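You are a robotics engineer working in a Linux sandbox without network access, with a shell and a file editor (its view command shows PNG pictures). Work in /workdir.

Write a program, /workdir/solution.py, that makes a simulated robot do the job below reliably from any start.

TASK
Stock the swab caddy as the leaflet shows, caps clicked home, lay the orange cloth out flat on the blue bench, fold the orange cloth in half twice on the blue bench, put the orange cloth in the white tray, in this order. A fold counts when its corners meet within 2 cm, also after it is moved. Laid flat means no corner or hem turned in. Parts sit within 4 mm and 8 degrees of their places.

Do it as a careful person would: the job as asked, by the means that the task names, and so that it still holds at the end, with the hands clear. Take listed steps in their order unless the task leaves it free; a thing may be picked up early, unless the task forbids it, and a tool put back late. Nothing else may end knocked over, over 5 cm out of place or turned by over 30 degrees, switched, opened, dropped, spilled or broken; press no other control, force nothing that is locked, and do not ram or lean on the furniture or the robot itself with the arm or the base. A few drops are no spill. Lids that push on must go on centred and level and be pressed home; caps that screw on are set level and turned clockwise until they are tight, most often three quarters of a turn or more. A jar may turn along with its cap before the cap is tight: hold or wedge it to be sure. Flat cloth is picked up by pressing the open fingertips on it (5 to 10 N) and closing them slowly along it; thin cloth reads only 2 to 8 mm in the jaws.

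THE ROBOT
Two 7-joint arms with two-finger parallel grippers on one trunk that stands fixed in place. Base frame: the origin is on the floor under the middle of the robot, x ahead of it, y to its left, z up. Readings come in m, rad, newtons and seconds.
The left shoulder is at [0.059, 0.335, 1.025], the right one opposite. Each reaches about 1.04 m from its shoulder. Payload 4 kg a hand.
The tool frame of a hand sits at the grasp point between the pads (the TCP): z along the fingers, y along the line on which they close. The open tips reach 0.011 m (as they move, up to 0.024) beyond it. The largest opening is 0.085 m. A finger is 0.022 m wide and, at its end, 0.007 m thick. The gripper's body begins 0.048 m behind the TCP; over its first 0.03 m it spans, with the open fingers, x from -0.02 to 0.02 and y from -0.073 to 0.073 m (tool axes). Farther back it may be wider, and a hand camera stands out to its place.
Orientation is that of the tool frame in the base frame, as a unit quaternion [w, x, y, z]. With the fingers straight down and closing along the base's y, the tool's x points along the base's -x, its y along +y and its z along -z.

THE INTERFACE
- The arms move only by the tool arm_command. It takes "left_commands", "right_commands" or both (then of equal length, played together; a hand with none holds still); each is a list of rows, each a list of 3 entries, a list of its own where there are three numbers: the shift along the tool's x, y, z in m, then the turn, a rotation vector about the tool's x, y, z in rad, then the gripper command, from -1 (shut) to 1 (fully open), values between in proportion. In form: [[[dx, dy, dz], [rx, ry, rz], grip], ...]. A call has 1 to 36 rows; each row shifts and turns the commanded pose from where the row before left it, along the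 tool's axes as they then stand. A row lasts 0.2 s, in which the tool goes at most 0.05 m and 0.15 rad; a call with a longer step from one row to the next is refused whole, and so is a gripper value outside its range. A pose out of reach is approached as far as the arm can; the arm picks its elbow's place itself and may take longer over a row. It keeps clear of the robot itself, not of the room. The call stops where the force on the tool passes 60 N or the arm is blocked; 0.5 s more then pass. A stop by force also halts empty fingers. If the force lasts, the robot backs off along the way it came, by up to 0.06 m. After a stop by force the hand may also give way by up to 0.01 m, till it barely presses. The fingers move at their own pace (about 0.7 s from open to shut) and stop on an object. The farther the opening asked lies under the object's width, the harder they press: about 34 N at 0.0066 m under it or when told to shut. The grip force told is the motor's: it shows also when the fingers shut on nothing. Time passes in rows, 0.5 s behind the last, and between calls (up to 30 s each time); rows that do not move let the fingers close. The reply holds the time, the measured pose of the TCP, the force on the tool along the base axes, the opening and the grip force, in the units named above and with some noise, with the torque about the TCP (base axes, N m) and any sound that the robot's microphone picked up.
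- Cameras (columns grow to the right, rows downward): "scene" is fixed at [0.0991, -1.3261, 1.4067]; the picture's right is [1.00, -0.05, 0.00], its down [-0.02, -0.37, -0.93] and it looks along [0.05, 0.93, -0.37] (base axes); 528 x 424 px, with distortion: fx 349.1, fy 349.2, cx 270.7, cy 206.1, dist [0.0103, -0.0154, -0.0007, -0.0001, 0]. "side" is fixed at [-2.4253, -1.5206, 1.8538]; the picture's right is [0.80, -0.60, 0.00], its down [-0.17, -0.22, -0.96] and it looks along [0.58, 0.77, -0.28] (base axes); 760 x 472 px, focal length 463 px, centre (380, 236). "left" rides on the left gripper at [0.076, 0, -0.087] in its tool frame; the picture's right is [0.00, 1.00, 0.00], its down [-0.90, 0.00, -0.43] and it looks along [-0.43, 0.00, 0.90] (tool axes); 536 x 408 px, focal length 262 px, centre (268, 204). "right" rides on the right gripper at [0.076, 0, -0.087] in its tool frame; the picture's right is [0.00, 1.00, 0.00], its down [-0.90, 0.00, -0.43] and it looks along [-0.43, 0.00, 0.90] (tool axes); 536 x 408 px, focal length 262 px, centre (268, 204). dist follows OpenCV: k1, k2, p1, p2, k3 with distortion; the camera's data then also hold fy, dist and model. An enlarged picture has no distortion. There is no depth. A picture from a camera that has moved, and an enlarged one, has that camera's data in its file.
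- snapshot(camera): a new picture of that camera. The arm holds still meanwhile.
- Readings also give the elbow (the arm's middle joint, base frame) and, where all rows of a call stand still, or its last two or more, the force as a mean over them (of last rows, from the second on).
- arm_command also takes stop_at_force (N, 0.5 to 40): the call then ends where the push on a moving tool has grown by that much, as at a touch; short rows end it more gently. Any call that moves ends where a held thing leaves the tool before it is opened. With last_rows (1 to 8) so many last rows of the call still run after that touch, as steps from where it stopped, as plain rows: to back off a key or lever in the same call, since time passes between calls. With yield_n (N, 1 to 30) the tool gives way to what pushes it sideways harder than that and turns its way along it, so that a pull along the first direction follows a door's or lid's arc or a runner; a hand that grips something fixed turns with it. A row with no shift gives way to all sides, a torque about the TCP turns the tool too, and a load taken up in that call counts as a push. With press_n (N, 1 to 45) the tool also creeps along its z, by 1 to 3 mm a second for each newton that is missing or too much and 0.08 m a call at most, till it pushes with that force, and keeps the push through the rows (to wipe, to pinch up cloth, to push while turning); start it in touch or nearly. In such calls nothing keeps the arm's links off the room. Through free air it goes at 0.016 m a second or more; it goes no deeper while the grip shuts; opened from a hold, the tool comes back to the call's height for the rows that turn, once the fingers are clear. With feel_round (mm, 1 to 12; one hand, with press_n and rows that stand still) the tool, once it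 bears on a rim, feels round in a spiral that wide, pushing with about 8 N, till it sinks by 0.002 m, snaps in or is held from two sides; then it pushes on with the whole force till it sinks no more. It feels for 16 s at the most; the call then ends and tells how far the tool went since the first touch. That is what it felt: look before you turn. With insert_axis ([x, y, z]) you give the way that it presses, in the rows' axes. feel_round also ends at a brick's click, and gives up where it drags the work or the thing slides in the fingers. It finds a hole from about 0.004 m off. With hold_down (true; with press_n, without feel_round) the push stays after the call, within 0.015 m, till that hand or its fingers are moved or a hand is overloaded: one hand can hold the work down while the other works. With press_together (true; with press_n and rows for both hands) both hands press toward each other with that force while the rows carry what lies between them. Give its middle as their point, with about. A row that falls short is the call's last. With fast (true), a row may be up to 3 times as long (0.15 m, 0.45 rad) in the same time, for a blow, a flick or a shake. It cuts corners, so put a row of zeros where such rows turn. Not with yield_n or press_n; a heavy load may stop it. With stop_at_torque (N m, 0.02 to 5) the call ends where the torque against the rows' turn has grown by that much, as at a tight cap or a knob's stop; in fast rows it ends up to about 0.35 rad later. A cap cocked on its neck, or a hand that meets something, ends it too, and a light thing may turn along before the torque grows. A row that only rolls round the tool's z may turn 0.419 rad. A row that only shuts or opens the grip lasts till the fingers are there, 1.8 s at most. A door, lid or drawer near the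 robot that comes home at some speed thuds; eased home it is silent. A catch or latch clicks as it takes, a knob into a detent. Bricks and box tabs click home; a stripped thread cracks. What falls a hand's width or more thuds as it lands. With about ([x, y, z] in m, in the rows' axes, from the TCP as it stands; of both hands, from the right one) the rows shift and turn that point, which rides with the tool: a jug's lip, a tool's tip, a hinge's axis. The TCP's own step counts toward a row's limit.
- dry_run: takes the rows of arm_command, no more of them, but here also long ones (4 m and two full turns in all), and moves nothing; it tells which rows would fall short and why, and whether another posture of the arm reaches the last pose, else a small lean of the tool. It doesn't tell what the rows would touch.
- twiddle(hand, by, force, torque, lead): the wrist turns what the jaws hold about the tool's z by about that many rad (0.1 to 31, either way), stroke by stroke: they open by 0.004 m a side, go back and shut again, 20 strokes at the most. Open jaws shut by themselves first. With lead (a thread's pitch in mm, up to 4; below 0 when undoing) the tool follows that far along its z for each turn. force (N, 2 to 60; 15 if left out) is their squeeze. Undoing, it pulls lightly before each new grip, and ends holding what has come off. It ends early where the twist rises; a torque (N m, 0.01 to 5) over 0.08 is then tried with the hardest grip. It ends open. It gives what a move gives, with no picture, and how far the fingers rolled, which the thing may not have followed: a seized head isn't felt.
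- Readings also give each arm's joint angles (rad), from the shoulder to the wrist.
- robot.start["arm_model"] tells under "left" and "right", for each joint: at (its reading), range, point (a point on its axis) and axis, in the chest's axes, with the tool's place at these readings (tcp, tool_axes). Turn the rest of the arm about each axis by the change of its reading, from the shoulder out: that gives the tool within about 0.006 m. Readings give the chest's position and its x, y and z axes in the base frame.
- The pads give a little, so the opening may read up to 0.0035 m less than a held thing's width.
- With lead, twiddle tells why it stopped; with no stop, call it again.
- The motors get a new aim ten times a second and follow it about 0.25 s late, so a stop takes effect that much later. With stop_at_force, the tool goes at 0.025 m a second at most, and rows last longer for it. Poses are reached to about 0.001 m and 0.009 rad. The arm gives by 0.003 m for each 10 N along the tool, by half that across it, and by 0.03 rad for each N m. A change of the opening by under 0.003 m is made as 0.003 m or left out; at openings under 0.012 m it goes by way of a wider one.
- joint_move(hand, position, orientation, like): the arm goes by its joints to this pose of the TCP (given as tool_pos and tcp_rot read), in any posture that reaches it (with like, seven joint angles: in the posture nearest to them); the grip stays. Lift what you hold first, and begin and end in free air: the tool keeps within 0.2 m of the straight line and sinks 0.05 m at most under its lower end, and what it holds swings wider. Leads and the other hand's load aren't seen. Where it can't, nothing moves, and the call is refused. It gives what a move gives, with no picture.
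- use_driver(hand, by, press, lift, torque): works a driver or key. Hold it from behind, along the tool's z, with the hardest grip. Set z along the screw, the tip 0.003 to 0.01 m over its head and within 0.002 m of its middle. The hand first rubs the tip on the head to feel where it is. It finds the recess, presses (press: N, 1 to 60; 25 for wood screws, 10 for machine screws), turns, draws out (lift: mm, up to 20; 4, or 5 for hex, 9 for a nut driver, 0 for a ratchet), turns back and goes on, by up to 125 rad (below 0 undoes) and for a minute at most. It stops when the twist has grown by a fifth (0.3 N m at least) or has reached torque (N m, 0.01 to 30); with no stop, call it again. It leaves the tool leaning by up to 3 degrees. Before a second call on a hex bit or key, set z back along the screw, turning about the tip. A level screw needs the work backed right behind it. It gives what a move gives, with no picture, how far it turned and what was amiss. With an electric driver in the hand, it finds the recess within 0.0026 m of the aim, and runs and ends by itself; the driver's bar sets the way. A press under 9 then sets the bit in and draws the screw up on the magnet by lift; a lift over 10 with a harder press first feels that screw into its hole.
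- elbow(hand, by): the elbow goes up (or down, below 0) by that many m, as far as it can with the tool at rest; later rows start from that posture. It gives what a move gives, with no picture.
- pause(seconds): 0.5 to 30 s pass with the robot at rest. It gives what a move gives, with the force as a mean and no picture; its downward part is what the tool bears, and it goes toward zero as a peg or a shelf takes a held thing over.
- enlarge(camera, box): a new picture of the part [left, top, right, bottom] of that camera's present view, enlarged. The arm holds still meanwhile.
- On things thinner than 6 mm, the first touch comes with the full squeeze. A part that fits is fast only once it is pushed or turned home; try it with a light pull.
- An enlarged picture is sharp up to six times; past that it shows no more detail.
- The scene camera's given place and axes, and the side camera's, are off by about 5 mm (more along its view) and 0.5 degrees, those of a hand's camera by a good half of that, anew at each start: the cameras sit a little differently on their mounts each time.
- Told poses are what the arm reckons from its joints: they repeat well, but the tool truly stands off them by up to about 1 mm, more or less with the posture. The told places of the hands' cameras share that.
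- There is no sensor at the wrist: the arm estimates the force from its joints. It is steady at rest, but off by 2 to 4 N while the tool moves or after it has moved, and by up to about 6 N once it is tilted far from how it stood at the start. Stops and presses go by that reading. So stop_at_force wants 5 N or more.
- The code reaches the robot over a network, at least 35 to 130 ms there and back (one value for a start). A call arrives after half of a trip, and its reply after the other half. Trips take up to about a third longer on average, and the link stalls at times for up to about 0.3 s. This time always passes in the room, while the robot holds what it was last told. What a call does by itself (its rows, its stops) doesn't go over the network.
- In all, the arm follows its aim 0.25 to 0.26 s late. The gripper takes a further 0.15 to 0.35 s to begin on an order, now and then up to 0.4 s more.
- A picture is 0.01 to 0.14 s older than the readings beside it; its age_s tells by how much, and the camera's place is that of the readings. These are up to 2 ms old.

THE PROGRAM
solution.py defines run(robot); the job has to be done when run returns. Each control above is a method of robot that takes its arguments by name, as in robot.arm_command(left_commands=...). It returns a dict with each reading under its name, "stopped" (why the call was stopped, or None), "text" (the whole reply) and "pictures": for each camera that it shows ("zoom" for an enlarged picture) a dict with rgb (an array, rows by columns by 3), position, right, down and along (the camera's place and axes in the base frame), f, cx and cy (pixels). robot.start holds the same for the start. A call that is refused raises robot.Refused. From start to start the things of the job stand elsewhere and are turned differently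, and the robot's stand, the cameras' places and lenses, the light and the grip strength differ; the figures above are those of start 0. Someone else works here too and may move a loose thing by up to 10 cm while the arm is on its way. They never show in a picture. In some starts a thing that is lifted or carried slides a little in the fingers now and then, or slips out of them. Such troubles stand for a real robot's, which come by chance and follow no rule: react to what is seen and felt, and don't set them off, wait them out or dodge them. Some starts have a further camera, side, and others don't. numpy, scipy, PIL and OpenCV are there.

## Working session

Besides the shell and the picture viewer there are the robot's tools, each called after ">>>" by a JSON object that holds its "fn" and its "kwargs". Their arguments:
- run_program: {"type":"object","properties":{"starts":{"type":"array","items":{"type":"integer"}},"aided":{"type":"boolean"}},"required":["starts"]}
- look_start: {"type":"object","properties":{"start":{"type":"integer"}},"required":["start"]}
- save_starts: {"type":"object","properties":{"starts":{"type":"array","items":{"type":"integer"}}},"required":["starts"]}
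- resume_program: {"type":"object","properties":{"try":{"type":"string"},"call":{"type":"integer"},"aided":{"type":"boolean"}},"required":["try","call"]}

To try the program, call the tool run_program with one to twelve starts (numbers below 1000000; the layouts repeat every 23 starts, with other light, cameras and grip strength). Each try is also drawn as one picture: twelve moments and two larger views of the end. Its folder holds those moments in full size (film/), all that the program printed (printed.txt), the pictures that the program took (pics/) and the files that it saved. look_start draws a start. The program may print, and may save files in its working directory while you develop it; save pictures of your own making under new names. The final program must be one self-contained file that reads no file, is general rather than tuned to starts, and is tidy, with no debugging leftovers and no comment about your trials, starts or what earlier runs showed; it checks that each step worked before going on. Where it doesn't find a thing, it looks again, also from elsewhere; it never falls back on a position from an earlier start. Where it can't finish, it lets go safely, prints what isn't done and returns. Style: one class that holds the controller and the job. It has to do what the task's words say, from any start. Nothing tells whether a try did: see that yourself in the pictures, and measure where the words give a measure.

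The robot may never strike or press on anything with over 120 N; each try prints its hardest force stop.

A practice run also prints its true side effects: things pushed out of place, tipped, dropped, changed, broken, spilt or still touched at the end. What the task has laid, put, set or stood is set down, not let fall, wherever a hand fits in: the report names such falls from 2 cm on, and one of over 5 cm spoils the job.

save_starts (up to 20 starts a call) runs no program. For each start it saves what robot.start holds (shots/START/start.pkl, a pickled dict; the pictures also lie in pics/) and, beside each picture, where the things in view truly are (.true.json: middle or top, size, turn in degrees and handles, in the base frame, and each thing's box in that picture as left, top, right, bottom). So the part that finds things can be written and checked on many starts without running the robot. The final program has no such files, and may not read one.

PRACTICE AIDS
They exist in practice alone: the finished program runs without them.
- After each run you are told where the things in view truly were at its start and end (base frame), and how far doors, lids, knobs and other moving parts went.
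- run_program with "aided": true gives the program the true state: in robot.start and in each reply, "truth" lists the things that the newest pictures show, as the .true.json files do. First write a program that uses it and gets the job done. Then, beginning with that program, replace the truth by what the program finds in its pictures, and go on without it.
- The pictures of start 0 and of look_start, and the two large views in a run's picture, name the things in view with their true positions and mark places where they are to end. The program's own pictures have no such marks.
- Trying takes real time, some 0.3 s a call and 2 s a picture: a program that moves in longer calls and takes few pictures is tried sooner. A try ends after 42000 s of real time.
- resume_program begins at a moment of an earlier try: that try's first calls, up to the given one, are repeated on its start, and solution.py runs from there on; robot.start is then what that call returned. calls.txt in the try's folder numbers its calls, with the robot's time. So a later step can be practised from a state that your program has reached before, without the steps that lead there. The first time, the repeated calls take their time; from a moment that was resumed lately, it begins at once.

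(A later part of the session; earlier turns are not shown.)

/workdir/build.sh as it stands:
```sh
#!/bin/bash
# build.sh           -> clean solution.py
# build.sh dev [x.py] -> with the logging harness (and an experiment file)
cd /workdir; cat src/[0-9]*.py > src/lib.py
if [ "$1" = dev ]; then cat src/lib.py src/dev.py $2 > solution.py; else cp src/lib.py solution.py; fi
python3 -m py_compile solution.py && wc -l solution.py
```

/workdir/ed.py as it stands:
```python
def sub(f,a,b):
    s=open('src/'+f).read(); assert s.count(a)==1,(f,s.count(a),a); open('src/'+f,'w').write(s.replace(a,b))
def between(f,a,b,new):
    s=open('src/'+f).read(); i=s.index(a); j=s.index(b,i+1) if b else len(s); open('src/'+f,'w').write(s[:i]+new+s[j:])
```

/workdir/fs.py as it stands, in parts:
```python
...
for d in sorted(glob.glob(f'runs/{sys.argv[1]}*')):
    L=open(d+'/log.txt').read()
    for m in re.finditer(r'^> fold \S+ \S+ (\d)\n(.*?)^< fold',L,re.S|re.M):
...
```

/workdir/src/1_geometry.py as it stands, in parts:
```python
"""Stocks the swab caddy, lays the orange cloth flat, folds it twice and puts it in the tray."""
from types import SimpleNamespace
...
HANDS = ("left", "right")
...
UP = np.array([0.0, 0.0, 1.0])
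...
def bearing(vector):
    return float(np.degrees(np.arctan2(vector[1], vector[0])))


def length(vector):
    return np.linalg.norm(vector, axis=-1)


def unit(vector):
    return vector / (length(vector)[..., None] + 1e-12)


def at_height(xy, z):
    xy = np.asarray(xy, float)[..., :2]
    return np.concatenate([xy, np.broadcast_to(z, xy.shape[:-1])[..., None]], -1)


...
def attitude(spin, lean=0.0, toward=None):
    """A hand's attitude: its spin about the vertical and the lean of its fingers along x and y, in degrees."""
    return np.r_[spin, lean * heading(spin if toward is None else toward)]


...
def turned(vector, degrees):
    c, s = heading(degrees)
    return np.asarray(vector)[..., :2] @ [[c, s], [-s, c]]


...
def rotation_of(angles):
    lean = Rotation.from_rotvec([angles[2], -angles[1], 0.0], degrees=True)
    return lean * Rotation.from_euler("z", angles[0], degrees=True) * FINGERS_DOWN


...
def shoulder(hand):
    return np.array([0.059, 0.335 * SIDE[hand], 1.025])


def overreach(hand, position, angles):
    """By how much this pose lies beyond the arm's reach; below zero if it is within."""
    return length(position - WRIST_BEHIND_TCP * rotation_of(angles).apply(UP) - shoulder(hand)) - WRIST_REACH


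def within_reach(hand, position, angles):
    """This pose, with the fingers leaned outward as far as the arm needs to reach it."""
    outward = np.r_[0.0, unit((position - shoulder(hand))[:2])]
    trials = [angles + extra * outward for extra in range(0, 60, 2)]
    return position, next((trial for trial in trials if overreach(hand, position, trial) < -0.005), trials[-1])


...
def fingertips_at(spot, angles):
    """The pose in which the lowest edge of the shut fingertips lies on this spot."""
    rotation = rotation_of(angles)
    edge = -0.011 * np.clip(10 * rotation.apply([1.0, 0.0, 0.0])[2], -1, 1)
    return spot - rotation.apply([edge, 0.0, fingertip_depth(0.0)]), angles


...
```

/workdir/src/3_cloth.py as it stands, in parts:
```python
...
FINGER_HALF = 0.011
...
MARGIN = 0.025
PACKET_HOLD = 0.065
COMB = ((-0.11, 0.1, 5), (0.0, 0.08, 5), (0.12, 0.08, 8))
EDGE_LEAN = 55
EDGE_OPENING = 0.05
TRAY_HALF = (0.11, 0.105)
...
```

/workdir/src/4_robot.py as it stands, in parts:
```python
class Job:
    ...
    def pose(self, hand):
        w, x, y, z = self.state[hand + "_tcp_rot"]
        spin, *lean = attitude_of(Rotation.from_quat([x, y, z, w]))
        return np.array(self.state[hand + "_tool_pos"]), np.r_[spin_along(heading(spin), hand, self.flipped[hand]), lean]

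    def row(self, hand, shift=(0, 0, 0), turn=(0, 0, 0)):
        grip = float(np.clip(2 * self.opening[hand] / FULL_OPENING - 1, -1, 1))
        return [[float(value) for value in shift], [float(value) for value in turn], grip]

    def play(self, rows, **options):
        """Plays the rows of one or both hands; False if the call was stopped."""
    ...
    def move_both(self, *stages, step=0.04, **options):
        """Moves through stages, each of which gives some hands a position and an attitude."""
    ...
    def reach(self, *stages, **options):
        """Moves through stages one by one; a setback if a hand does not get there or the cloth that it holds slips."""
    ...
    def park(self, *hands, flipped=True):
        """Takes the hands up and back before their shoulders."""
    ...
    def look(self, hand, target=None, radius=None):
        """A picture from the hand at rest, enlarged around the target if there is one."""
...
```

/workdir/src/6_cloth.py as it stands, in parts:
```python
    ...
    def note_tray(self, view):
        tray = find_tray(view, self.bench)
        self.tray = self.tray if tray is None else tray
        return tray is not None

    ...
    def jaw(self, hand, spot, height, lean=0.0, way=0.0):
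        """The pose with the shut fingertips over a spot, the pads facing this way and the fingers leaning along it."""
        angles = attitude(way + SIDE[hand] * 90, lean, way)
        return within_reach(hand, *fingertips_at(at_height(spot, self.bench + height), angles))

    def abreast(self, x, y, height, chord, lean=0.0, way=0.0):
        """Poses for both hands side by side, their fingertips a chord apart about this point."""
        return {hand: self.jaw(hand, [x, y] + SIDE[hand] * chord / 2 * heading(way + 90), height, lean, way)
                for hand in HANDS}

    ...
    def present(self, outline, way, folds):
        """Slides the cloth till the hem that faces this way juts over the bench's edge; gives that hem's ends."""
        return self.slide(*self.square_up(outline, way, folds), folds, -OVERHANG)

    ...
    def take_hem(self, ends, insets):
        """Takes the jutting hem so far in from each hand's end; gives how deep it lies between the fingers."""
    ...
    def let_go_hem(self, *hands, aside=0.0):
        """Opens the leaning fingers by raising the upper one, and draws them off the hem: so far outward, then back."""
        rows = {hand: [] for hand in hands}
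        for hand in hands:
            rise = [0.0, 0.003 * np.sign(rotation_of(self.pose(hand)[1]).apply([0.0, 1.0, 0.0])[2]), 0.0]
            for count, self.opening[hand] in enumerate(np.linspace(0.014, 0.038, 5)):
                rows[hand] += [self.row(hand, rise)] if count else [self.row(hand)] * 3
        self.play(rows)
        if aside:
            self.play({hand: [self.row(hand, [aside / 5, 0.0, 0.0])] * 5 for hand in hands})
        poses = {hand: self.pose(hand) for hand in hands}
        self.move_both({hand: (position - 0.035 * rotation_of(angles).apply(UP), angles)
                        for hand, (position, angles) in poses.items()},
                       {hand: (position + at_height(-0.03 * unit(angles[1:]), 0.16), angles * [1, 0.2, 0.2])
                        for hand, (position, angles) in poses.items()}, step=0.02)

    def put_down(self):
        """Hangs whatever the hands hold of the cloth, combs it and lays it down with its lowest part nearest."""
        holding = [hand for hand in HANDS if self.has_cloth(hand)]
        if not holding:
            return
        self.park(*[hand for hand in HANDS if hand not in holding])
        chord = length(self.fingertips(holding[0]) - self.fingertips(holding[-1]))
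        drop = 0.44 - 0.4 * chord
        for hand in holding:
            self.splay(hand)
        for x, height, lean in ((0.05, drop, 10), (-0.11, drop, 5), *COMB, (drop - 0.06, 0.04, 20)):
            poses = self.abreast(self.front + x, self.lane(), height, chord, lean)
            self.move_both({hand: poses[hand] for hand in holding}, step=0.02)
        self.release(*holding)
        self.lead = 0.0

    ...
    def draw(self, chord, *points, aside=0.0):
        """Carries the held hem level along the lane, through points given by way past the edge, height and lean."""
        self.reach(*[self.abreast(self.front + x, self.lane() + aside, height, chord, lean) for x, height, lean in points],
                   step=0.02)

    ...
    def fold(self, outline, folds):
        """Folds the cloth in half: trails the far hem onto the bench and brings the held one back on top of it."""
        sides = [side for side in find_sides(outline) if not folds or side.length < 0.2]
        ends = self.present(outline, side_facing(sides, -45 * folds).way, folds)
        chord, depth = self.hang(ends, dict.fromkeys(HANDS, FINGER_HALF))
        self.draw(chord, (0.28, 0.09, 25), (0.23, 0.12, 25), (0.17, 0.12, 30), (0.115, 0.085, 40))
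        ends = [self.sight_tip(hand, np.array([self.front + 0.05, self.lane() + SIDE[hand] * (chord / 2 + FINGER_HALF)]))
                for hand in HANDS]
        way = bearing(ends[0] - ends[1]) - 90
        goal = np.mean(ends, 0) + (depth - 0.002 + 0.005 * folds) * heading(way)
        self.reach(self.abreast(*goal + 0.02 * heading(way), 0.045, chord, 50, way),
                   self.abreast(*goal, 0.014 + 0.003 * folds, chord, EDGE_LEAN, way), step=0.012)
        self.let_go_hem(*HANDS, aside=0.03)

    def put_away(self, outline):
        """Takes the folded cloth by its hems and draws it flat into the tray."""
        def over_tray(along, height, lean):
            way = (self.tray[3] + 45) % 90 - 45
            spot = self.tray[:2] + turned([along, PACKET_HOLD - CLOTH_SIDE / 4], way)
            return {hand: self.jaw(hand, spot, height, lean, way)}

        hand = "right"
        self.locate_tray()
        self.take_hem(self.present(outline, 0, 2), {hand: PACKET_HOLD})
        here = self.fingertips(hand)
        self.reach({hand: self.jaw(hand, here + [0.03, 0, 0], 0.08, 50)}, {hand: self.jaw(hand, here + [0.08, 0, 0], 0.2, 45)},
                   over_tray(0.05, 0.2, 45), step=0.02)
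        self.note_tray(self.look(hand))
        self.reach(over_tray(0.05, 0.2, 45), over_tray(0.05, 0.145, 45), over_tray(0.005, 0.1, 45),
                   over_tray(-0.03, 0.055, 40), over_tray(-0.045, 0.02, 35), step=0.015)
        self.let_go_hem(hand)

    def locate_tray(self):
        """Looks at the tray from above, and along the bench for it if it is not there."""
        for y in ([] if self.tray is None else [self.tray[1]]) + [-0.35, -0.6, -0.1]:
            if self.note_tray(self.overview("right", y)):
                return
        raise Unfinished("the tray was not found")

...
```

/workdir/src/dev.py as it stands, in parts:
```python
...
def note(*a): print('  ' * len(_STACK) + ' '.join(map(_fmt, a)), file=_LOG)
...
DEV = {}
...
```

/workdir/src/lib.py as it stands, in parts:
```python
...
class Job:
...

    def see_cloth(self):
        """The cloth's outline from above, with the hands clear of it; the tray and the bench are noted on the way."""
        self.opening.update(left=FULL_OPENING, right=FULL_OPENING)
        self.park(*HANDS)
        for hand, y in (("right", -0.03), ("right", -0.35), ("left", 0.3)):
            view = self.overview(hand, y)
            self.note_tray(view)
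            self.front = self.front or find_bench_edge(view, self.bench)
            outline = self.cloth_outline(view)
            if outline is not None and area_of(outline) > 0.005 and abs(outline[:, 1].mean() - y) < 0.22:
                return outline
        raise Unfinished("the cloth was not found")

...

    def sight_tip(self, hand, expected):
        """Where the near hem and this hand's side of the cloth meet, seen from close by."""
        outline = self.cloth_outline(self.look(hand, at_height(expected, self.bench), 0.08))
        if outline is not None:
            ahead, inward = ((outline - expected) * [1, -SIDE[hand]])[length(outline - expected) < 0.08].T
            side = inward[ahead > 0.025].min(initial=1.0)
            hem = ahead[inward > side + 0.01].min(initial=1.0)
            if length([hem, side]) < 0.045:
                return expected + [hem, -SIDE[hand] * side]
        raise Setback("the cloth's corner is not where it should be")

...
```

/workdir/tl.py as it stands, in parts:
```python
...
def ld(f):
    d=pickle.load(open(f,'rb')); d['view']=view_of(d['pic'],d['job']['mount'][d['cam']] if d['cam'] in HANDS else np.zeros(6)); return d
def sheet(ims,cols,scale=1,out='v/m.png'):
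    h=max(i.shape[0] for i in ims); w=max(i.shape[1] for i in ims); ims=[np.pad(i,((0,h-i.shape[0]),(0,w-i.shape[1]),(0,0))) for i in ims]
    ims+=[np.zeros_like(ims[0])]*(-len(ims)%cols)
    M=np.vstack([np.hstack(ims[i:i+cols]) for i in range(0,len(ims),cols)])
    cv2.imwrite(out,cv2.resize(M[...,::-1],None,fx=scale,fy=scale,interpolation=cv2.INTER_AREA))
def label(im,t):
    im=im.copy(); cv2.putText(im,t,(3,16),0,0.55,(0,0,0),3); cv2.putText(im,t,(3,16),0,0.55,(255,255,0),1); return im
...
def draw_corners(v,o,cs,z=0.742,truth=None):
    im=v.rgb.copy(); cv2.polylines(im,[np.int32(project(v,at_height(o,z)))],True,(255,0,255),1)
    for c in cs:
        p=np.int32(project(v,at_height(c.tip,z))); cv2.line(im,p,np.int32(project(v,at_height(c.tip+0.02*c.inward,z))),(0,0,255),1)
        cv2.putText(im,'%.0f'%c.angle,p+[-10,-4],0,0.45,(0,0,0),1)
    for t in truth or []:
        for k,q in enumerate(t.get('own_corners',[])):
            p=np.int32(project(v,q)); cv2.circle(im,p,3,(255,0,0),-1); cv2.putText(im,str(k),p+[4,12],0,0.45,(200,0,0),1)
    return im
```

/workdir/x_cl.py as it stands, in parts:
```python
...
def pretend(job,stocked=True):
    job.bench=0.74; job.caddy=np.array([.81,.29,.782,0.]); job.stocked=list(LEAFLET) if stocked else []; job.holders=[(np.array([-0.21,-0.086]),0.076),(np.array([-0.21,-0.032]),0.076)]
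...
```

View /workdir/v/m.png

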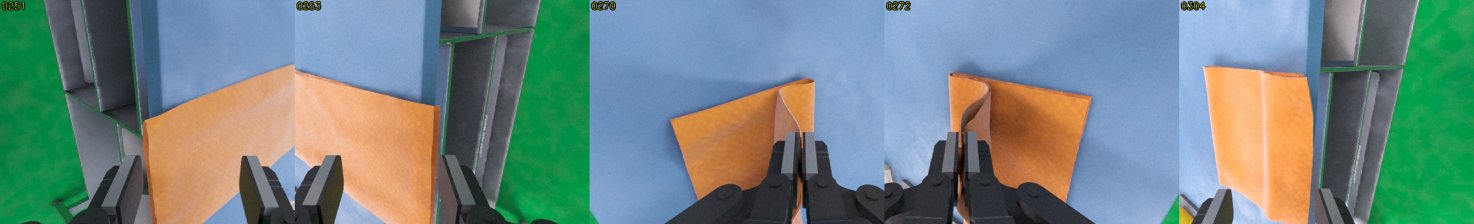

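```bash
cd /workdir && python3 - <<'E'
from tl import *
import re
for d in sorted(glob.glob('runs/06[56]_start*')):
    L=open(d+'/log.txt').read()
    if '> fold' not in L: continue
    first=int(re.search(r'#(\d+)',L[L.index('> lay_flat'):]).group(1)); out=[]; last=None
    for f in sorted(glob.glob(d+'/*.pkl')):
        n=int(f.split('/')[-1][:4])
        if n<first+90 or n>first+335 or not ('see_cloth' in f or 'sight_tip' in f): continue
        c=[t for t in ld(f)['truth'] or [] if t['name']=='orange cloth']
        if not c: continue
        z=(np.array(c[0]['own_corners'])[:,2]*1000-740).round().astype(int).tolist()
        if z!=last and max(z)<60: out.append(('J' if 'sight' in f else 's')+','.join(map(str,z)))
        last=z
    print(d[5:],' '.join(out))
E
sed -n '/^> fold/,/^< fold/p' runs/066_start7/log.txt | grep -E "^ *#[0-9]+ t" | sed -n 1,36p | sed -E 's/ +/ /g; s/ op [0-9.]+//g' | cut -c1-120
```

```text
065_start10 s2,1,1,4 J2,-1,-8,4 s1,1,4,2 J-3,1,4,0 s3,1,1,3 J3,1,-8,2 s1,3,3,12 J-2,0,1,10 s5,6,7,13
065_start14 s2,1,1,3 s2,1,1,4 J2,-1,-9,4 s1,1,3,1 J-3,1,3,0 s3,1,1,3 s2,1,1,3 J2,1,-8,2 s1,3,4,7 J0,2,2,5 s5,7,8,11
065_start20 s1,5,1,1 s1,3,1,1 J1,4,-8,1 s1,2,3,2 J-3,2,3,0 s3,1,1,3 s3,1,1,2 J3,1,-3,2 s1,3,4,6 J1,2,4,6 s16,14,18,18
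065_start22 s1,1,1,1 J1,0,-6,1 s2,1,2,14 s4,1,2,13 J3,1,-4,13 s2,1,1,3 J-5,-4,1,3 s5,3,1,4 J5,-1,-3,4
065_start3 s3,5,1,3 s3,4,1,3 J3,3,-8,3 s1,2,2,1 J-4,2,3,0 s2,1,1,3 J2,1,-3,1 s1,1,2,7 J1,1,2,6 s5,6,7,11
065_start5 s1,1,1,1 J1,1,-10,-4 s1,1,1,2 s6,4,5,8 J3,0,1,5 s11,8,9,12
065_start7 s1,1,1,17 J1,1,-5,17 s1,2,2,13 J-3,2,2,13 s2,1,1,10 J2,1,-3,10 s1,3,1,11 J1,3,-12,1 s9,10,5,17 s6,8,5,6
066_start12 s1,1,1,9 J1,0,-6,9 s1,3,3,2 J-4,3,3,0 s3,1,1,3 J3,1,-9,1 s1,2,3,7 J-2,-2,-1,4 s5,5,6,11
066_start18 s1,1,1,1 s1,1,1,3 J1,1,-5,3 s1,1,1,2 J-2,1,1,0 s2,1,1,4 J2,1,-6,-1 s1,2,4,7 s16,23,26,32
066_start22 s1,1,1,1 s1,3,1,1 J1,2,-8,1 s1,1,4,15 J-3,1,4,12 s3,1,1,12 J3,1,-9,11 s1,2,3,14 J-2,0,0,14 s5,6,8,20
066_start5 s1,1,1,1 J1,0,-8,1 s1,1,4,2 J-4,1,4,0 s2,1,1,3 J2,1,-9,1 s1,3,3,17 J1,2,4,17 s5,8,6,5
066_start7 s1,1,1,4 s1,1,1,3 J1,1,-5,1 s1,2,3,12 J0,2,4,-1 s2,1,1,2 J2,1,-5,-2 s1,2,3,6 J1,1,3,5 s6,5,5,12
066_start9 s1,1,1,2 s1,1,1,3 J1,1,-4,3 s1,2,4,1 J-3,2,4,0 s2,1,1,3 J2,1,-8,2 s1,3,4,7 J1,2,4,7 s6,8,11,14
 #164 t321.6 r [0.4803, -0.2995, 1.0196] F[0.5, 0.2, -0.9] 
 #165 t324.6 l [0.6407, 0.1228, 0.9054] F[0.9, 1.4, 0.5] r [0.6325, -0.0828, 0.9062] F[-1.0, 0.7, 0.2] 
 #166 t326.5 l [0.64, 0.1218, 0.7944] F[0.5, 1.1, 1.2] r [0.6321, -0.0799, 0.7937] F[-1.0, 0.2, -0.2] 
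 #171 t330.1 l [0.6399, 0.1228, 0.7702] F[0.7, 1.6, 0.5] r [0.6316, -0.0806, 0.7699] F[-1.1, 1.1, 0.3] 
 #172 t331.7 l [0.641, 0.1227, 0.7638] F[-0.1, 1.5, 7.0] r [0.6322, -0.0808, 0.7643] F[-1.1, 0.2, 6.0] press_n=6 
 #173 t333.5 l [0.5527, 0.1117, 0.764] F[2.7, -0.2, 4.6] r [0.5533, -0.0909, 0.7643] F[1.3, 1.3, 7.0] press_n=6 
 #174 t335.9 l [0.5525, 0.1121, 0.8199] F[1.1, 1.5, 1.0] r [0.5525, -0.0914, 0.8201] F[-0.5, 0.4, -0.3] 
 #175 t337.3 l [0.5524, 0.112, 0.9605] F[1.0, -0.2, -0.2] r [0.5515, -0.0921, 0.9603] F[0.4, 0.3, -0.2] 
 #176 t340.1 l [0.4801, 0.3001, 1.0197] F[1.1, 0.7, -0.2] 
 #177 t343.0 r [0.4799, -0.3002, 1.0206] F[0.2, 1.2, -0.6] 
 #178 t344.9 l [0.4791, 0.1456, 0.9239] F[0.6, 0.3, 1.0] r [0.4789, -0.1254, 0.9222] F[-1.1, 1.2, -0.2] 
 #179 t347.6 l [0.4668, 0.1465, 0.8181] F[1.9, -1.2, -0.6] r [0.468, -0.1255, 0.818] F[-0.4, 0.0, -2.2] 
 #184 t351.2 l [0.4669, 0.1469, 0.8179] F[1.8, -1.4, -1.4] 
 #185 t352.3 r [0.4681, -0.1257, 0.8178] F[-0.3, -0.1, -1.6] 
 #186 t353.3 l [0.4665, 0.1464, 0.7544] F[2.5, -2.3, -0.8] r [0.4667, -0.1257, 0.7543] F[-0.7, 0.8, -0.4] 
 #187 t354.5 l [0.5057, 0.1464, 0.7538] F[2.7, -0.8, -0.5] r [0.5056, -0.126, 0.7539] F[-1.4, 0.2, -1.6] 
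 #188 t356.7 l [0.4916, 0.1455, 0.757] F[2.3, -2.1, 3.5] r [0.4912, -0.1255, 0.7558] F[-0.5, -0.8, -0.6] 
 #189 t357.9 l [0.4914, 0.1458, 0.7571] F[1.4, -1.8, 2.7] 
 #190 t359.7 l [0.5187, 0.1446, 0.8566] F[2.0, -1.4, 0.6] r [0.5187, -0.1264, 0.8577] F[0.0, -0.5, -1.0] 
 #191 t360.9 l [0.5185, 0.1449, 0.8557] F[2.5, -1.1, 0.5] 
 #192 t362.0 r [0.5186, -0.1262, 0.8576] F[-0.6, -0.8, -1.1] 
 #193 t365.0 l [0.5071, 0.1454, 1.093] F[1.7, -1.1, -0.5] r [0.5073, -0.1268, 1.0933] F[-0.6, 0.7, 0.2] 
 #194 t366.8 l [0.4026, 0.146, 1.095] F[0.9, 0.5, 0.2] r [0.4012, -0.1256, 1.0944] F[0.4, 0.5, -0.6] 
 #195 t370.0 l [0.401, 0.1441, 0.8626] F[0.2, 0.5, 0.6] r [0.4013, -0.1271, 0.8637] F[-1.3, 0.5, -0.6] 
 #196 t372.6 l [0.5121, 0.1454, 0.8448] F[0.2, 1.2, -0.8] r [0.513, -0.1268, 0.8445] F[-0.7, 0.5, -1.0] 
 #197 t374.4 l [0.6304, 0.1448, 0.8438] F[1.0, -0.4, 0.4] r [0.6302, -0.1265, 0.8434] F[0.2, 0.4, -0.9] 
 #198 t376.6 l [0.7836, 0.1445, 0.8507] F[0.2, -1.0, -1.0] r [0.784, -0.1275, 0.8525] F[-1.1, 0.9, -1.5] 
 #199 t377.8 l [0.7334, 0.1458, 0.8828] F[1.1, -0.6, -0.7] r [0.7335, -0.1273, 0.8816] F[-0.7, -0.2, -0.8] 
 #200 t379.1 l [0.6718, 0.1444, 0.8806] F[1.3, 0.3, 0.6] r [0.6716, -0.1265, 0.8818] F[-0.7, 0.2, -1.3] 
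 #201 t380.6 l [0.6139, 0.1454, 0.8434] F[1.3, -1.9, -0.1] r [0.6138, -0.1263, 0.8435] F[-1.4, 1.1, -0.5] 
 #206 t384.6 l [0.5908, 0.15, 0.7997] F[2.4, -0.2, -0.4] r [0.5953, -0.1214, 0.8] F[-1.1, 0.3, -2.2] 
 #207 t386.0 l [0.5701, 0.1496, 0.7677] F[2.3, -1.5, -0.3] r [0.5737, -0.1223, 0.7683] F[-0.4, -0.1, -1.0] 
 #208 t388.4 l [0.5779, 0.1501, 0.778] F[2.9, -0.8, 0.0] r [0.5804, -0.1227, 0.7779] F[-1.7, -0.6, -1.2] 
 #209 t390.2 l [0.577, 0.1782, 0.7785] F[1.9, -4.0, 1.2] r [0.5808, -0.1522, 0.7784] F[-0.5, -0.2, -1.8] 
 #210 t393.6 l [0.547, 0.1796, 0.9383] F[1.2, 0.2, -0.5] r [0.5509, -0.1529, 0.9387] F[-0.9, 0.6, 0.1] 
 #217 t408.0 r [0.4802, -0.3, 1.02] F[-0.8, 1.3, -0.6] 
```

```bash
cd /workdir && python3 fs.py 065 | cut -c1-150; python3 fs.py 064 | cut -c1-150
```

```text
065_start10  0 depth 19.0 held x,z [612  99] [614 101] sight [0 0] [-2  1] low moved [-1  0] [-5  1] top-low [-5 -2  2] [-1  0  2]
065_start10  1 depth 17.0 held x,z [621  89] [613 101] sight [-6  1] low moved [-8  1] [-8  1] top-low [-2  2  0] [-1  1 11]
065_start14  0 depth 16.9 held x,z [613  98] [616  96] sight [-2 -1] [ 1 -2] low moved [-3  0] [-2  0] top-low [-5 -3  2] [ 0 -2  2]
065_start14  1 depth 15.8 held x,z [615  96] [613 100] sight [-2  1] low moved [-2 -1] [-2 -1] top-low [-7  5  1] [-5  4  6]
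065_start20  0 depth 17.4 held x,z [615  97] [616  98] sight [0 0] [-1  0] low moved [0 0] [-2  0] top-low [-2 -1  2] [1 0 2]
065_start20  1 depth 14.0 held x,z [615  97] [616  97] sight [-1 -4] low moved [-1  0] [0 0] top-low [-4 -2  3] [-1 -4  3]
065_start22  0 depth 15.8 held x,z [613  97] [614  96] sight [ 0 -1] [-3 -4] low moved [-3  1] [-3  0] top-low [0 0 2] [-2  1  1]
065_start22  1 depth 13.9 held x,z [614  97] [614  95] sight [-10  -4] low moved [-3  0] [-1  0] top-low [-4 -3  5] [-7  4  4]
065_start3   0 depth 17.1 held x,z [613  98] [614  99] sight [ 0 -1] [-1  0] low moved [-6  0] [-1 -1] top-low [0 2 2] [-6  5  1]
065_start3   1 depth 17.8 held x,z [615  97] [613 100] sight [-4 -3] low moved [0 0] [-1  0] top-low [-2 -6  1] [-9  2  6]
065_start5   0 depth 17.1 held x,z [615  96] [623  87] sight [0 4] [-6  2] low moved [-2 -2] [-5 -4] top-low [-1  6  1] [-8  5  0]
065_start5   1 depth 12.2 held x,z [620  90] [617  95] sight [-4 -3] low moved [-1  0] [ 1 -1] top-low [ 3 -8  2] [-6  0  3]
065_start7   0 depth 20.0 held x,z [614 101] [615  99] sight [0 0] [-2  3] low moved [-3  0] [-3  0] top-low [1 0 9] [-2  1  1]
065_start7   1 depth 18.5 held x,z [614 101] [615  98] sight [-6  2] low moved [1 0] [2 0] top-low [-20   1   8] [-20   3   0]
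```

```bash
cd /workdir && for s in 0 1 2 4 6; do echo "== $s"; sed -n '/NOTE dropped/,$p' runs/066_start$s/log.txt | grep -E "NOTE|TRUE lying|[><] (stock_part|make_room|move_aside|draw_clear|take|insert|is_home|inspect|plan_transfer|set_down)|Unfinished:|Error|STOP|SHORT" | grep -v "> plan_tr\|> is_home\|> inspect\|> insert\|> take\|< stock_part\|None$" | sed -E 's/^ +//; s/ +/ /g; s/left //; s/\{kind=([a-z]+) foot=(\[[^]]*\]).*\}/\1 \2/; s/STOP.*hand\)/STOP/; s/F\[.*op//' | cut -c1-90 | head -34 | tr '\n' '|'; echo; done
```

```text
== 0
NOTE dropped tube|< insert False|< is_home False|> stock_part tube left tube|TRUE lying die brush (0.689, 0.19, 0.754) -90 90|NOTE found brush [0.6889 0.1888 0.7541] 0 0.9058|NOTE found tube [0.7944 0.3765 0.7901] 13 0.395|< plan_transfer ([ 0.1552 19.9999 0.0542], [ 0.1552 19.9999 0.0542])|< take True|#90 t143.2 l [0.8207, 0.3053, 0.8538] _at_force=6 STOP: the force on the tool changed by a|#91 t145.7 l [0.8206, 0.3052, 0.8286] _at_force=11 STOP: the force on the tool changed by |< insert True|< is_home True|> stock_part tube right tube|< inspect True|> make_room tube [0.7673 0.377 0.7561]|> draw_clear tube [0.7673 0.377 0.7561]|#101 t158.8 l [0.8342, 0.3858, 0.8076] _at_force=6 STOP: the force on the tool changed by |> stock_part tube right tube|TRUE lying die brush (0.688, 0.19, 0.754) -90 90|NOTE found brush [0.689 0.1885 0.7541] 0 0.8995|NOTE found tube [0.5705 0.3676 0.7561] 90 0.3991|< inspect False|#120 t185.7 l [0.6046, -0.0583, 1.0332]  0.0852 SHORT h(row 4: joint 4 at its end (1 is at|TRUE lying die brush (0.688, 0.19, 0.754) -90 90|NOTE found brush [0.6885 0.19 0.7541] -1 0.9897|TRUE lying die brush (0.688, 0.19, 0.754) -90 90|NOTE found brush [0.5774 0.6929 0.7461] 96 0.3728|NOTE found tube [0.5709 0.3774 0.7561] -92 0.4326|<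 inspect False|<run_path>.Unfinished: the tube was not found|
== 1
NOTE dropped swab|< insert False|< is_home False|> stock_part swab left tube|TRUE lying die brush (0.689, 0.188, 0.754) -90 90|TRUE lying test swab (0.616, 0.343, 0.757) -116 90|NOTE found brush [0.6886 0.1872 0.7548] 0 0.9077|NOTE found swab [0.6141 0.3439 0.7573] -25 0.7554|< plan_transfer ([ 0.3615 19.9996 0.1262], [ 0.3615 19.9996 0.1262])|< take True|#142 t196.0 l [0.8182, 0.3038, 0.8535] _at_force=6 STOP: the force on the tool changed by |< insert True|< is_home True|> stock_part swab right tube|< inspect True|> make_room swab [0.5788 0.3604 0.7573]|> move_aside swab [0.5788 0.3604 0.7573] [-25.7228 18.0181 -8.6804]|<run_path>.Unfinished: there is no room to set the swab down|
== 2
NOTE dropped spray|< insert False|< is_home True|> stock_part cap spray|< plan_transfer ([-19.2136 18.886 -6.5818], [-19.2136 18.886 -6.5818])|< take True|< insert True|< is_home False|> stock_part cap spray|TRUE lying die brush (0.689, 0.188, 0.754) -89 90|NOTE found brush [0.6898 0.187 0.7541] 0 0.8996|#217 t275.6 l [0.6017, -0.0631, 1.0339]  0.0851 SHORT h(row 4: joint 4 at its end (1 is at|TRUE lying die brush (0.689, 0.188, 0.754) -89 90|NOTE found brush [0.6887 0.1877 0.7541] 1 0.9922|TRUE lying die brush (0.689, 0.188, 0.754) -89 90|NOTE found brush [0.6039 0.6942 0.7461] 84 0.4322|<run_path>.Unfinished: the cap was not found|
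== 4
NOTE dropped tube|< insert False|< is_home False|> stock_part tube left tube|TRUE lying swab tube (0.784, 0.315, 0.79) -98 90|TRUE lying die brush (0.689, 0.19, 0.754) -90 90|NOTE found brush [0.6883 0.1894 0.7542] -1 0.9023|< plan_transfer ([-0.1288 19.9999 -0.045 ], [-0.1288 19.9999 -0.045 ])|< take True|#90 t129.2 l [0.8222, 0.3041, 0.8717] _at_force=6 STOP: the force on the tool changed by a|#91 t130.6 l [0.8222, 0.3038, 0.8716] _at_force=11 STOP: the force on the tool changed by |#100 t137.6 l [0.8202, 0.3056, 0.8706] _at_force=6 STOP: the force on the tool changed by |#101 t139.1 l [0.8216, 0.3048, 0.8701] _at_force=11 STOP: the force on the tool changed by|#110 t146.4 l [0.8187, 0.3051, 0.869] _at_force=6 STOP: the force on the tool changed by a|#111 t147.7 l [0.8182, 0.306, 0.8691] _at_force=11 STOP: the force on the tool changed by |#120 t157.3 l [0.813, 0.3054, 0.8524] _at_force=6 STOP: the force on the tool changed by a|#121 t158.7 l [0.8127, 0.3055, 0.8523] _at_force=11 STOP: the force on the tool changed by|#130 t166.9 l [0.8141, 0.3066, 0.8531] _at_force=6 STOP: the force on the tool changed by |#131 t168.2 l [0.8138, 0.3064, 0.8531] _at_force=11 STOP: the force on the tool changed by|#140 t176.3 l [0.8129, 0.304, 0.8531] _at_force=6 STOP: the force on the tool changed by a|#141 t177.6 l [0.8133, 0.3046, 0.853] _at_force=11 STOP: the force on the tool changed by |#150 t185.9 l [0.8155, 0.3055, 0.8527] _at_force=6 STOP: the force on the tool changed by |#151 t187.2 l [0.8158, 0.3055, 0.8525] _at_force=11 STOP: the force on the tool changed by|#160 t195.5 l [0.8097, 0.3051, 0.8534] _at_force=6 STOP: the force on the tool changed by |#161 t196.8 l [0.8098, 0.305, 0.8533] _at_force=11 STOP: the force on the tool changed by |< insert False|> set_down tube [0.6007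 0.3261 0.7477] [0.6007 0.3261 0.7477] [-0.1288 19.9999 -0.045 ]|#164 t202.6 l [0.5985, 0.3252, 0.8381] _at_force=6 STOP: the force on the tool changed by |> stock_part tube left tube|TRUE lying swab tube (0.796, 0.325, 0.79) -67 90|TRUE lying swab tube (0.647, 0.355, 0.757) 70 90|TRUE lying die brush (0.689, 0.19, 0.754) -90 90|NOTE found brush [0.689 0.1894 0.7542] -1 0.9215|NOTE found tube [0.647 0.3554 0.7562] -20 0.6254|
== 6
NOTE dropped swab|< insert False|< is_home False|> stock_part swab left tube|TRUE lying die brush (0.689, 0.188, 0.754) -90 90|TRUE lying test swab (0.762, 0.321, 0.757) 0 90|NOTE found brush [0.689 0.1881 0.7543] 0 0.9202|NOTE found swab [0.7618 0.3196 0.7568] 92 0.7268|< plan_transfer ([ 0.4218 19.9995 0.1472], [ 0.4218 19.9995 0.1472])|< take True|#152 t198.9 l [0.8211, 0.3057, 0.8524] _at_force=6 STOP: the force on the tool changed by |< insert True|< is_home True|> stock_part swab right tube|< inspect True|> make_room swab [0.7982 0.3985 0.7568]|> draw_clear swab [0.7982 0.3985 0.7568]|#167 t216.8 l [0.7618, 0.3406, 0.8059] _at_force=6 STOP: the force on the tool changed by |> stock_part swab right tube|TRUE lying die brush (0.689, 0.188, 0.754) -89 90|TRUE lying test swab (0.762, 0.321, 0.757) 0 90|NOTE found brush [0.6894 0.1871 0.7543] 0 0.9187|NOTE found swab [0.7615 0.3188 0.7568] 92 0.707|< inspect True|> make_room swab [0.7018 0.3121 0.7568]|> draw_clear swab [0.7018 0.3121 0.7568]|#184 t241.0 l [0.7624, 0.3449, 0.806] _at_force=6 STOP: the force on the tool changed by a|> stock_part swab right tube|TRUE lying die brush (0.689, 0.188, 0.754) -89 90|TRUE lying test swab (0.762, 0.321, 0.757) 0 90|NOTE found brush [0.689 0.1876 0.7543] 0 0.9117|NOTE found swab [0.7618 0.319 0.7568] 92 0.721|< inspect True|> make_room swab [0.7021 0.3109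 0.7568]|
```

```bash
cd /workdir && python3 - <<'E'
from tl import *
import re
ims=[]
for s in (0,1,4,6,3):
    L=open(f'runs/066_start{s}/log.txt').read(); i=L.rindex('NOTE dropped'); n=re.search(r'pic (\d+_survey)',L[i:]).group(1)
    ims.append(label(ld(f'runs/066_start{s}/{n}.pkl')['view'].rgb,f'{s}/{n}'))
L=open(f'runs/066_start2/log.txt').read(); n=re.search(r'pic (\d+_is_home)',L[L.rindex('NOTE dropped'):]).group(1)
ims.append(label(ld(f'runs/066_start2/{n}.pkl')['view'].rgb,f'2/{n}'))
sheet(ims,3,0.9)
E
sed -n '/NOTE dropped/,$p' runs/066_start3/log.txt | grep -E "NOTE dr|TRUE lying [^d]|[><] (stock_part|make_room|move_aside|draw_clear|take|insert|is_home|inspect|set_down)|Unfinished:|Error" | grep -v "> plan_tr\|> is_home\|> inspect\|> insert\|> take\|< stock_part\|None$" | sed -E 's/^ +//; s/ +/ /g; s/left //; s/\{kind=([a-z]+) foot=(\[[^]]*\]).*\}/\1 \2/' | cut -c1-60 | head -34 | tr '\n' '|'
```

```text
NOTE dropped swab|< insert False|< is_home True|> stock_part swab right tube|< take True|< insert True|< is_home True|> stock_part spray spray|< take True|< insert True|< is_home True|> stock_part cap spray|< take True|NOTE dropped cap|< insert False|< is_home False|> stock_part cap spray|TRUE lying spray cap (0.678, 0.359, 0.762) -148 180|< take True|< insert False|> set_down cap [0.6784 0.3587 0.7477] [0.6784 0.3587 0.7477]|> stock_part cap spray|TRUE lying spray cap (0.677, 0.359, 0.762) -147 180|< take True|< insert False|> set_down cap [0.6775 0.358 0.7477] [0.6775 0.358 0.7477] [|> stock_part cap spray|TRUE lying spray cap (0.678, 0.358, 0.762) -147 180|< take True|< insert False|> set_down cap [0.6779 0.357 0.7477] [0.6779 0.357 0.7477] [|> stock_part cap spray|TRUE lying spray cap (0.678, 0.357, 0.762) -148 180|< take True|
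```

View /workdir/v/m.png

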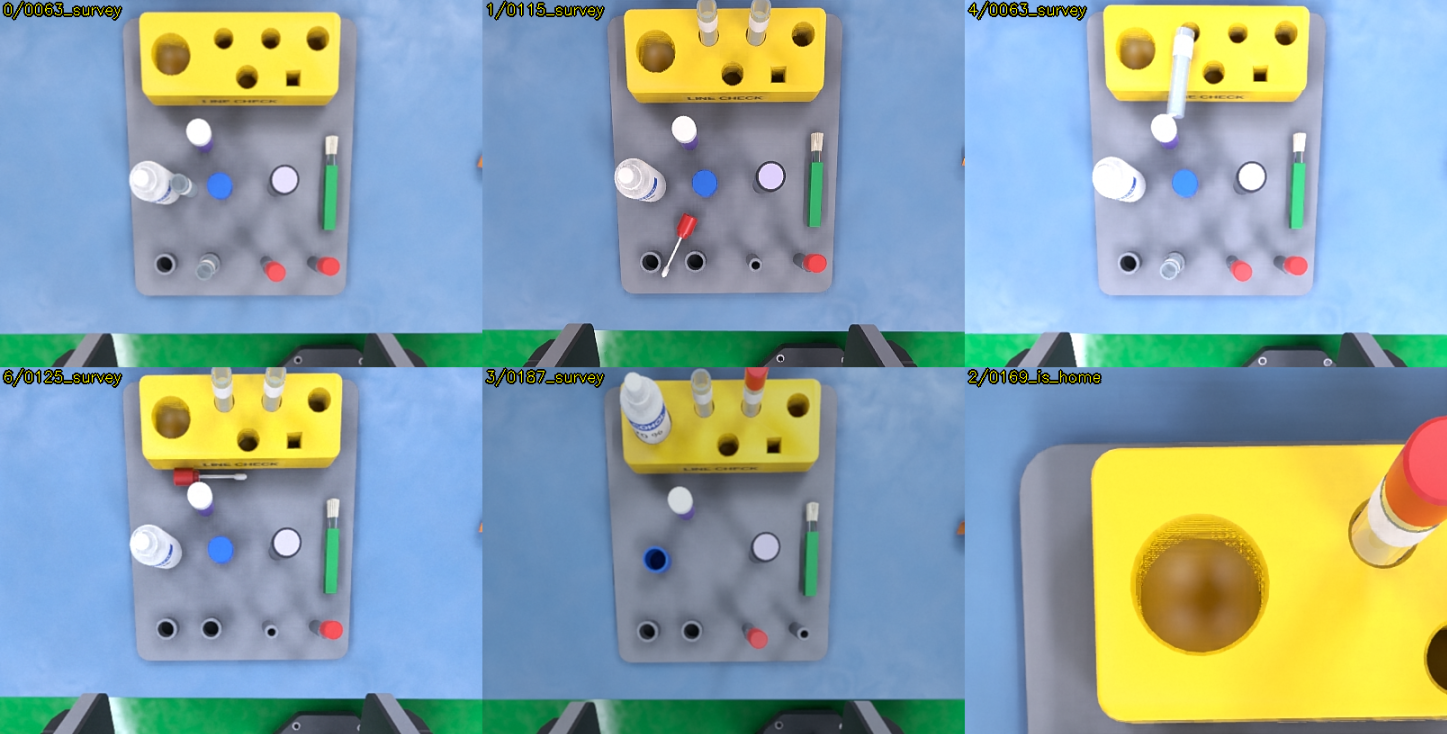

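```bash
cd /workdir && ls shots | tr '\n' ' '; ls shots/0 shots/0/pics; cat > t1.py <<'E'
from tl import *
import json
T={}
for d in glob.glob('shots/*'):
    for f in glob.glob(d+'/**/*.true.json',recursive=True):
        J=json.load(open(f)); J=J if isinstance(J,list) else J.get('things',list(J.values())[0])
        for t in J:
            if t['name']=='cloth tray': T[int(d[6:])%23]=np.r_[t['centre'][:2],0.765,t['yaw']%180]
pickle.dump(T,open('v/trays.pkl','wb'))
for k in sorted(T):
    tr=T[k]; nat=bearing(tr[:3]-shoulder('left')); al=(tr[3]+70)%90-70; way=al+np.clip(-30-al,-6,6); tw=np.clip(nat-way,-30,0); out=[]
    for along,h in ((0.05,0.2),(0.05,0.145),(0.005,0.1),(-0.045,0.025)):
        spot=at_height(tr[:2]+turned([along,0.06],way),0.74+h)
        out.append(next((l for l in range(20,90,2) if overreach('left',*fingertips_at(spot,attitude(way+tw+90,l,way+tw)))<-0.005),99))
    print(k,np.round(tr[:2]*1000),'aligned',round(al),'way',round(way),'twist',round(tw),out)
E
python3 t1.py
```

```text
0 1 10 11 12 13 14 15 16 17 18 19 2 20 21 22 3 4 5 6 7 8 9 shots/0:
pics
start.pkl

shots/0/pics:
000_left.json
000_left.png
000_left.true.json
000_right.json
000_right.png
000_right.true.json
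000_scene.json
000_scene.png
000_scene.true.json
000_side.json
000_side.png
000_side.true.json
1 [ 743. -400.] aligned -65 way -59 twist 0 [99, 99, 99, 56]
2 [ 707. -367.] aligned -63 way -57 twist 0 [70, 70, 54, 42]
3 [ 700. -371.] aligned -5 way -11 twist -30 [52, 50, 40, 30]
4 [ 777. -335.] aligned 3 way -3 twist -30 [58, 56, 46, 36]
5 [ 718. -308.] aligned -70 way -64 twist 0 [68, 66, 52, 40]
7 [ 764. -300.] aligned -39 way -33 twist -9 [58, 56, 46, 34]
9 [ 728. -435.] aligned -1 way -7 twist -30 [68, 68, 56, 46]
12 [ 697. -402.] aligned -66 way -60 twist 0 [99, 99, 60, 46]
15 [ 760. -388.] aligned -14 way -20 twist -26 [70, 70, 56, 44]
18 [ 660. -360.] aligned -17 way -23 twist -26 [46, 44, 36, 26]
20 [ 687. -416.] aligned 11 way 5 twist -30 [56, 56, 48, 40]
22 [ 714. -301.] aligned -67 way -61 twist 0 [62, 60, 48, 36]
```

```bash
cd /workdir && cat > t1.py <<'E'
from tl import *
T=pickle.load(open('v/trays.pkl','rb')); T[0]=np.array([.756,-.316,.765,64]); T[6]=np.array([.724,-.369,.765,106])
for k in sorted(T):
    tr=T[k]; nat=bearing(tr[:3]-shoulder('left')); s=f'{k} {np.round(tr[:2]*1000)}'
    for al in {(tr[3]+70)%90-70,(tr[3]+50)%90-50}:
        way=al+np.clip(-25-al,-8,8); tw=np.clip(nat-way,-35,20); out=[]
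        for along,h in ((0.05,0.2),(0.05,0.145),(0.005,0.1),(-0.045,0.025)):
            spot=at_height(tr[:2]+turned([along,0.055],way),0.74+h)
            out.append(next((l for l in range(20,90,2) if overreach('left',*fingertips_at(spot,attitude(way+tw+90,l,way+tw)))<-0.005),99))
        s+=f' | way {round(way)} twist {round(tw)} {out}'
    print(s)
E
python3 t1.py
```

```text
0 [ 756. -316.] | way -25 twist -18 [58, 56, 44, 34]
1 [ 743. -400.] | way 17 twist -35 [66, 66, 60, 56] | way -57 twist 10 [99, 99, 68, 52]
2 [ 707. -367.] | way -55 twist 8 [64, 64, 50, 38] | way 19 twist -35 [52, 50, 46, 40]
3 [ 700. -371.] | way -13 twist -35 [52, 50, 40, 32]
4 [ 777. -335.] | way -5 twist -35 [58, 56, 46, 36]
5 [ 718. -308.] | way -62 twist 18 [56, 56, 44, 34] | way 12 twist -35 [42, 40, 34, 28]
6 [ 724. -369.] | way 8 twist -35 [52, 50, 44, 36]
7 [ 764. -300.] | way -31 twist -11 [58, 56, 44, 34]
9 [ 728. -435.] | way -9 twist -35 [70, 68, 56, 46]
12 [ 697. -402.] | way 16 twist -35 [58, 56, 50, 46] | way -58 twist 9 [74, 74, 56, 44]
15 [ 760. -388.] | way -22 twist -24 [72, 74, 56, 44]
18 [ 660. -360.] | way -25 twist -24 [48, 46, 36, 26]
20 [ 687. -416.] | way 3 twist -35 [56, 54, 46, 38]
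22 [ 714. -301.] | way -59 twist 15 [54, 52, 42, 32] | way 15 twist -35 [40, 38, 32, 26]
```

```bash
cd /workdir && python3 - <<'E'
from ed import *
between('6_cloth.py','    def put_away','    def locate_tray','''    def over_tray(self, chord, along, height, lean):
        """Poses for both hands over the tray, the left one turned and leaned toward it to lengthen its reach."""
        way = (self.tray[3] + 50) % 90 - 50
        way -= np.clip(way + 25, -8, 8)
        twist = np.clip(-42 - way, -35, 0)
        left, right = (self.tray[:2] + turned([along, y], way) for y in (chord / 2 + 0.0003 * twist, -chord / 2))
        return {"left": self.jaw("left", left, height + 0.004, 1.25 * lean, way + twist),
                "right": self.jaw("right", right, height, lean, way)}

    def put_away(self, outline):
        """Takes the folded cloth by two corners and lays it flat into the tray, its far side first."""
        self.locate_tray()
        ends = self.present(outline, 0, 2)
        insets = {"left": FINGER_HALF, "right": 0.016}
        chord = ends[0, 1] - ends[1, 1] - sum(insets.values())
        self.take_hem(ends, insets)
        self.draw(chord, (0.03, 0.1, 45), (0.08, 0.2, 45))
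        self.reach(self.over_tray(chord, *LAY_IN[0]), step=0.025)
        self.note_tray(self.look("right"))
        self.reach(*[self.over_tray(chord, *point) for point in LAY_IN], step=0.015)
        self.let_go_hem(*HANDS)

''')
sub('3_cloth.py','PACKET_HOLD = 0.065\n','')
sub('3_cloth.py','EDGE_LEAN = 55\n','LAY_IN = ((0.05, 0.2, 45), (0.05, 0.145, 45), (0.005, 0.1, 45), (-0.03, 0.055, 40), (-0.045, 0.02, 35))\nEDGE_LEAN = 55\n')
between('6_cloth.py','        if aside:\n            self.play({hand: [self.row(hand, [aside','    def put_down','''        poses = {hand: self.pose(hand) for hand in hands}
        stages = [{}, {}, {}, {}]
        for hand, (position, angles) in poses.items():
            outward, _, along = rotation_of(angles).apply(np.eye(3))
            beside = position + aside * (outward + UP / 5)
            stages[0][hand] = (position + beside) / 2 + aside / 10 * UP, angles
            stages[1][hand] = beside, angles
            stages[2][hand] = beside - 0.035 * along, angles
            stages[3][hand] = within_reach(hand, beside + at_height(-0.03 * unit(along[:2]), 0.16), angles * [1, 0.2, 0.2])
        if aside:
            self.move_both(*stages[:2], step=0.006)
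        self.move_both(*stages[2:], step=0.02)

''')
sub('6_cloth.py','aside=0.03)','aside=0.024)')
E
cat > x1.py <<'E'
TR={0:[.756,-.316,64],1:[.743,-.4,115],2:[.707,-.367,117],4:[.777,-.335,93],5:[.718,-.308,110],7:[.764,-.3,51],9:[.728,-.435,89],15:[.76,-.388,76],18:[.66,-.36,73],30:[.78,-.3,42],31:[.72,-.38,38]}
def main(job):
    pretend(job,False); job.front=0.51; job.bench=0.78; job.park(*HANDS)
    for k,(x,y,yaw) in TR.items():
        job.tray=np.array([x,y,.8,yaw]); job.opening.update(left=0.03,right=0.03); chord=0.122
        try:
            job.reach(job.abreast(0.48,-0.025,0.16,chord,10),job.abreast(0.48,-0.025,0.06,chord,55)); job.draw(chord,(0.03,0.1,45),(0.08,0.2,45))
            for p in LAY_IN:
                st=job.over_tray(chord,*p); t=job.state['time']; job.reach(st,step=0.02)
                note('KIN',k,'dt %.1f'%(job.state['time']-t),*['%s %.1f %.0f %s'%(h[0],1000*length(job.pose(h)[0]-st[h][0]),length(job.pose(h)[1]-st[h][1]),np.round(job.state[h+'_joint angles'],1)[3:].tolist()) for h in HANDS])
            job.let_go_hem(*HANDS)
        except Setback as e: note('KIN fail',k,str(e))
        job.park(*HANDS)
DEV.update(main=main); DEV['quiet']|={'over_tray'}
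E
./build.sh dev "x_cl.py x1.py"
```

```text
1744 solution.py
```

>>> {"fn": "run_program", "kwargs": {"starts": [0]}}

```text
start 0: the program ran to its end; ended at 406 s after 170 calls; force stops 0; side effects: none; picture: runs/067_start0/film.png
truly, at the start (base frame, m): alcohol spray middle [0.685, 0.375, 0.799], turned -90.0 degrees; swab tube middle [0.6, 0.375, 0.785], turned -90.0 degrees; swab tube middle [0.6, 0.325, 0.785], turned -90.0 degrees; inspection torch middle [0.685, 0.25, 0.79], turned -90.0 degrees; die brush middle [0.689, 0.19, 0.754], turned -90.0 degrees; test strip vial middle [0.733, 0.33, 0.776], turned -90.0 degrees; spray cap middle [0.685, 0.312, 0.762], turned -90.0 degrees; test swab middle [0.599, 0.258, 0.786], turned -90.0 degrees; test swab middle [0.602, 0.204, 0.786], turned -90.0 degrees; orange cloth middle [0.745, -0.081, 0.76], its own corners [[0.823, -0.037, 0.741], [0.801, -0.12, 0.741], [0.777, -0.109, 0.786], [0.709, 0.019, 0.741]], 24% lying open; blue bench top [0.81, 0.05, 0.74], turned -90.0 degrees; white tray top [0.756, -0.316, 0.744], turned -116.0 degrees; caddy board middle [0.71, 0.29, 0.769], turned -90.0 degrees; swab caddy middle [0.81, 0.29, 0.765], turned -90.0 degrees
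truly, at the end (base frame, m): alcohol spray middle [0.685, 0.375, 0.799], turned -90.0 degrees; swab tube middle [0.6, 0.375, 0.785], turned -90.0 degrees; swab tube middle [0.6, 0.325, 0.785], turned -90.0 degrees; inspection torch middle [0.685, 0.25, 0.79], turned -90.0 degrees; die brush middle [0.689, 0.19, 0.754], turned -90.0 degrees; test strip vial middle [0.733, 0.33, 0.776], turned -90.0 degrees; spray cap middle [0.685, 0.312, 0.762], turned -90.0 degrees; test swab middle [0.599, 0.258, 0.786], turned -90.0 degrees; test swab middle [0.602, 0.204, 0.786], turned -90.0 degrees; orange cloth middle [0.745, -0.081, 0.76], its own corners [[0.823, -0.037, 0.741], [0.801, -0.12, 0.741], [0.777, -0.109, 0.786], [0.709, 0.019, 0.741]], 24% lying open; blue bench top [0.81, 0.05, 0.74], turned -90.0 degrees; white tray top [0.756, -0.316, 0.744], turned -116.0 degrees; caddy board middle [0.71, 0.29, 0.769], turned -90.0 degrees; cloth tray middle [0.756, -0.316, 0.752], turned -116.0 degrees; swab caddy middle [0.81, 0.29, 0.765], turned -90.0 degrees
```

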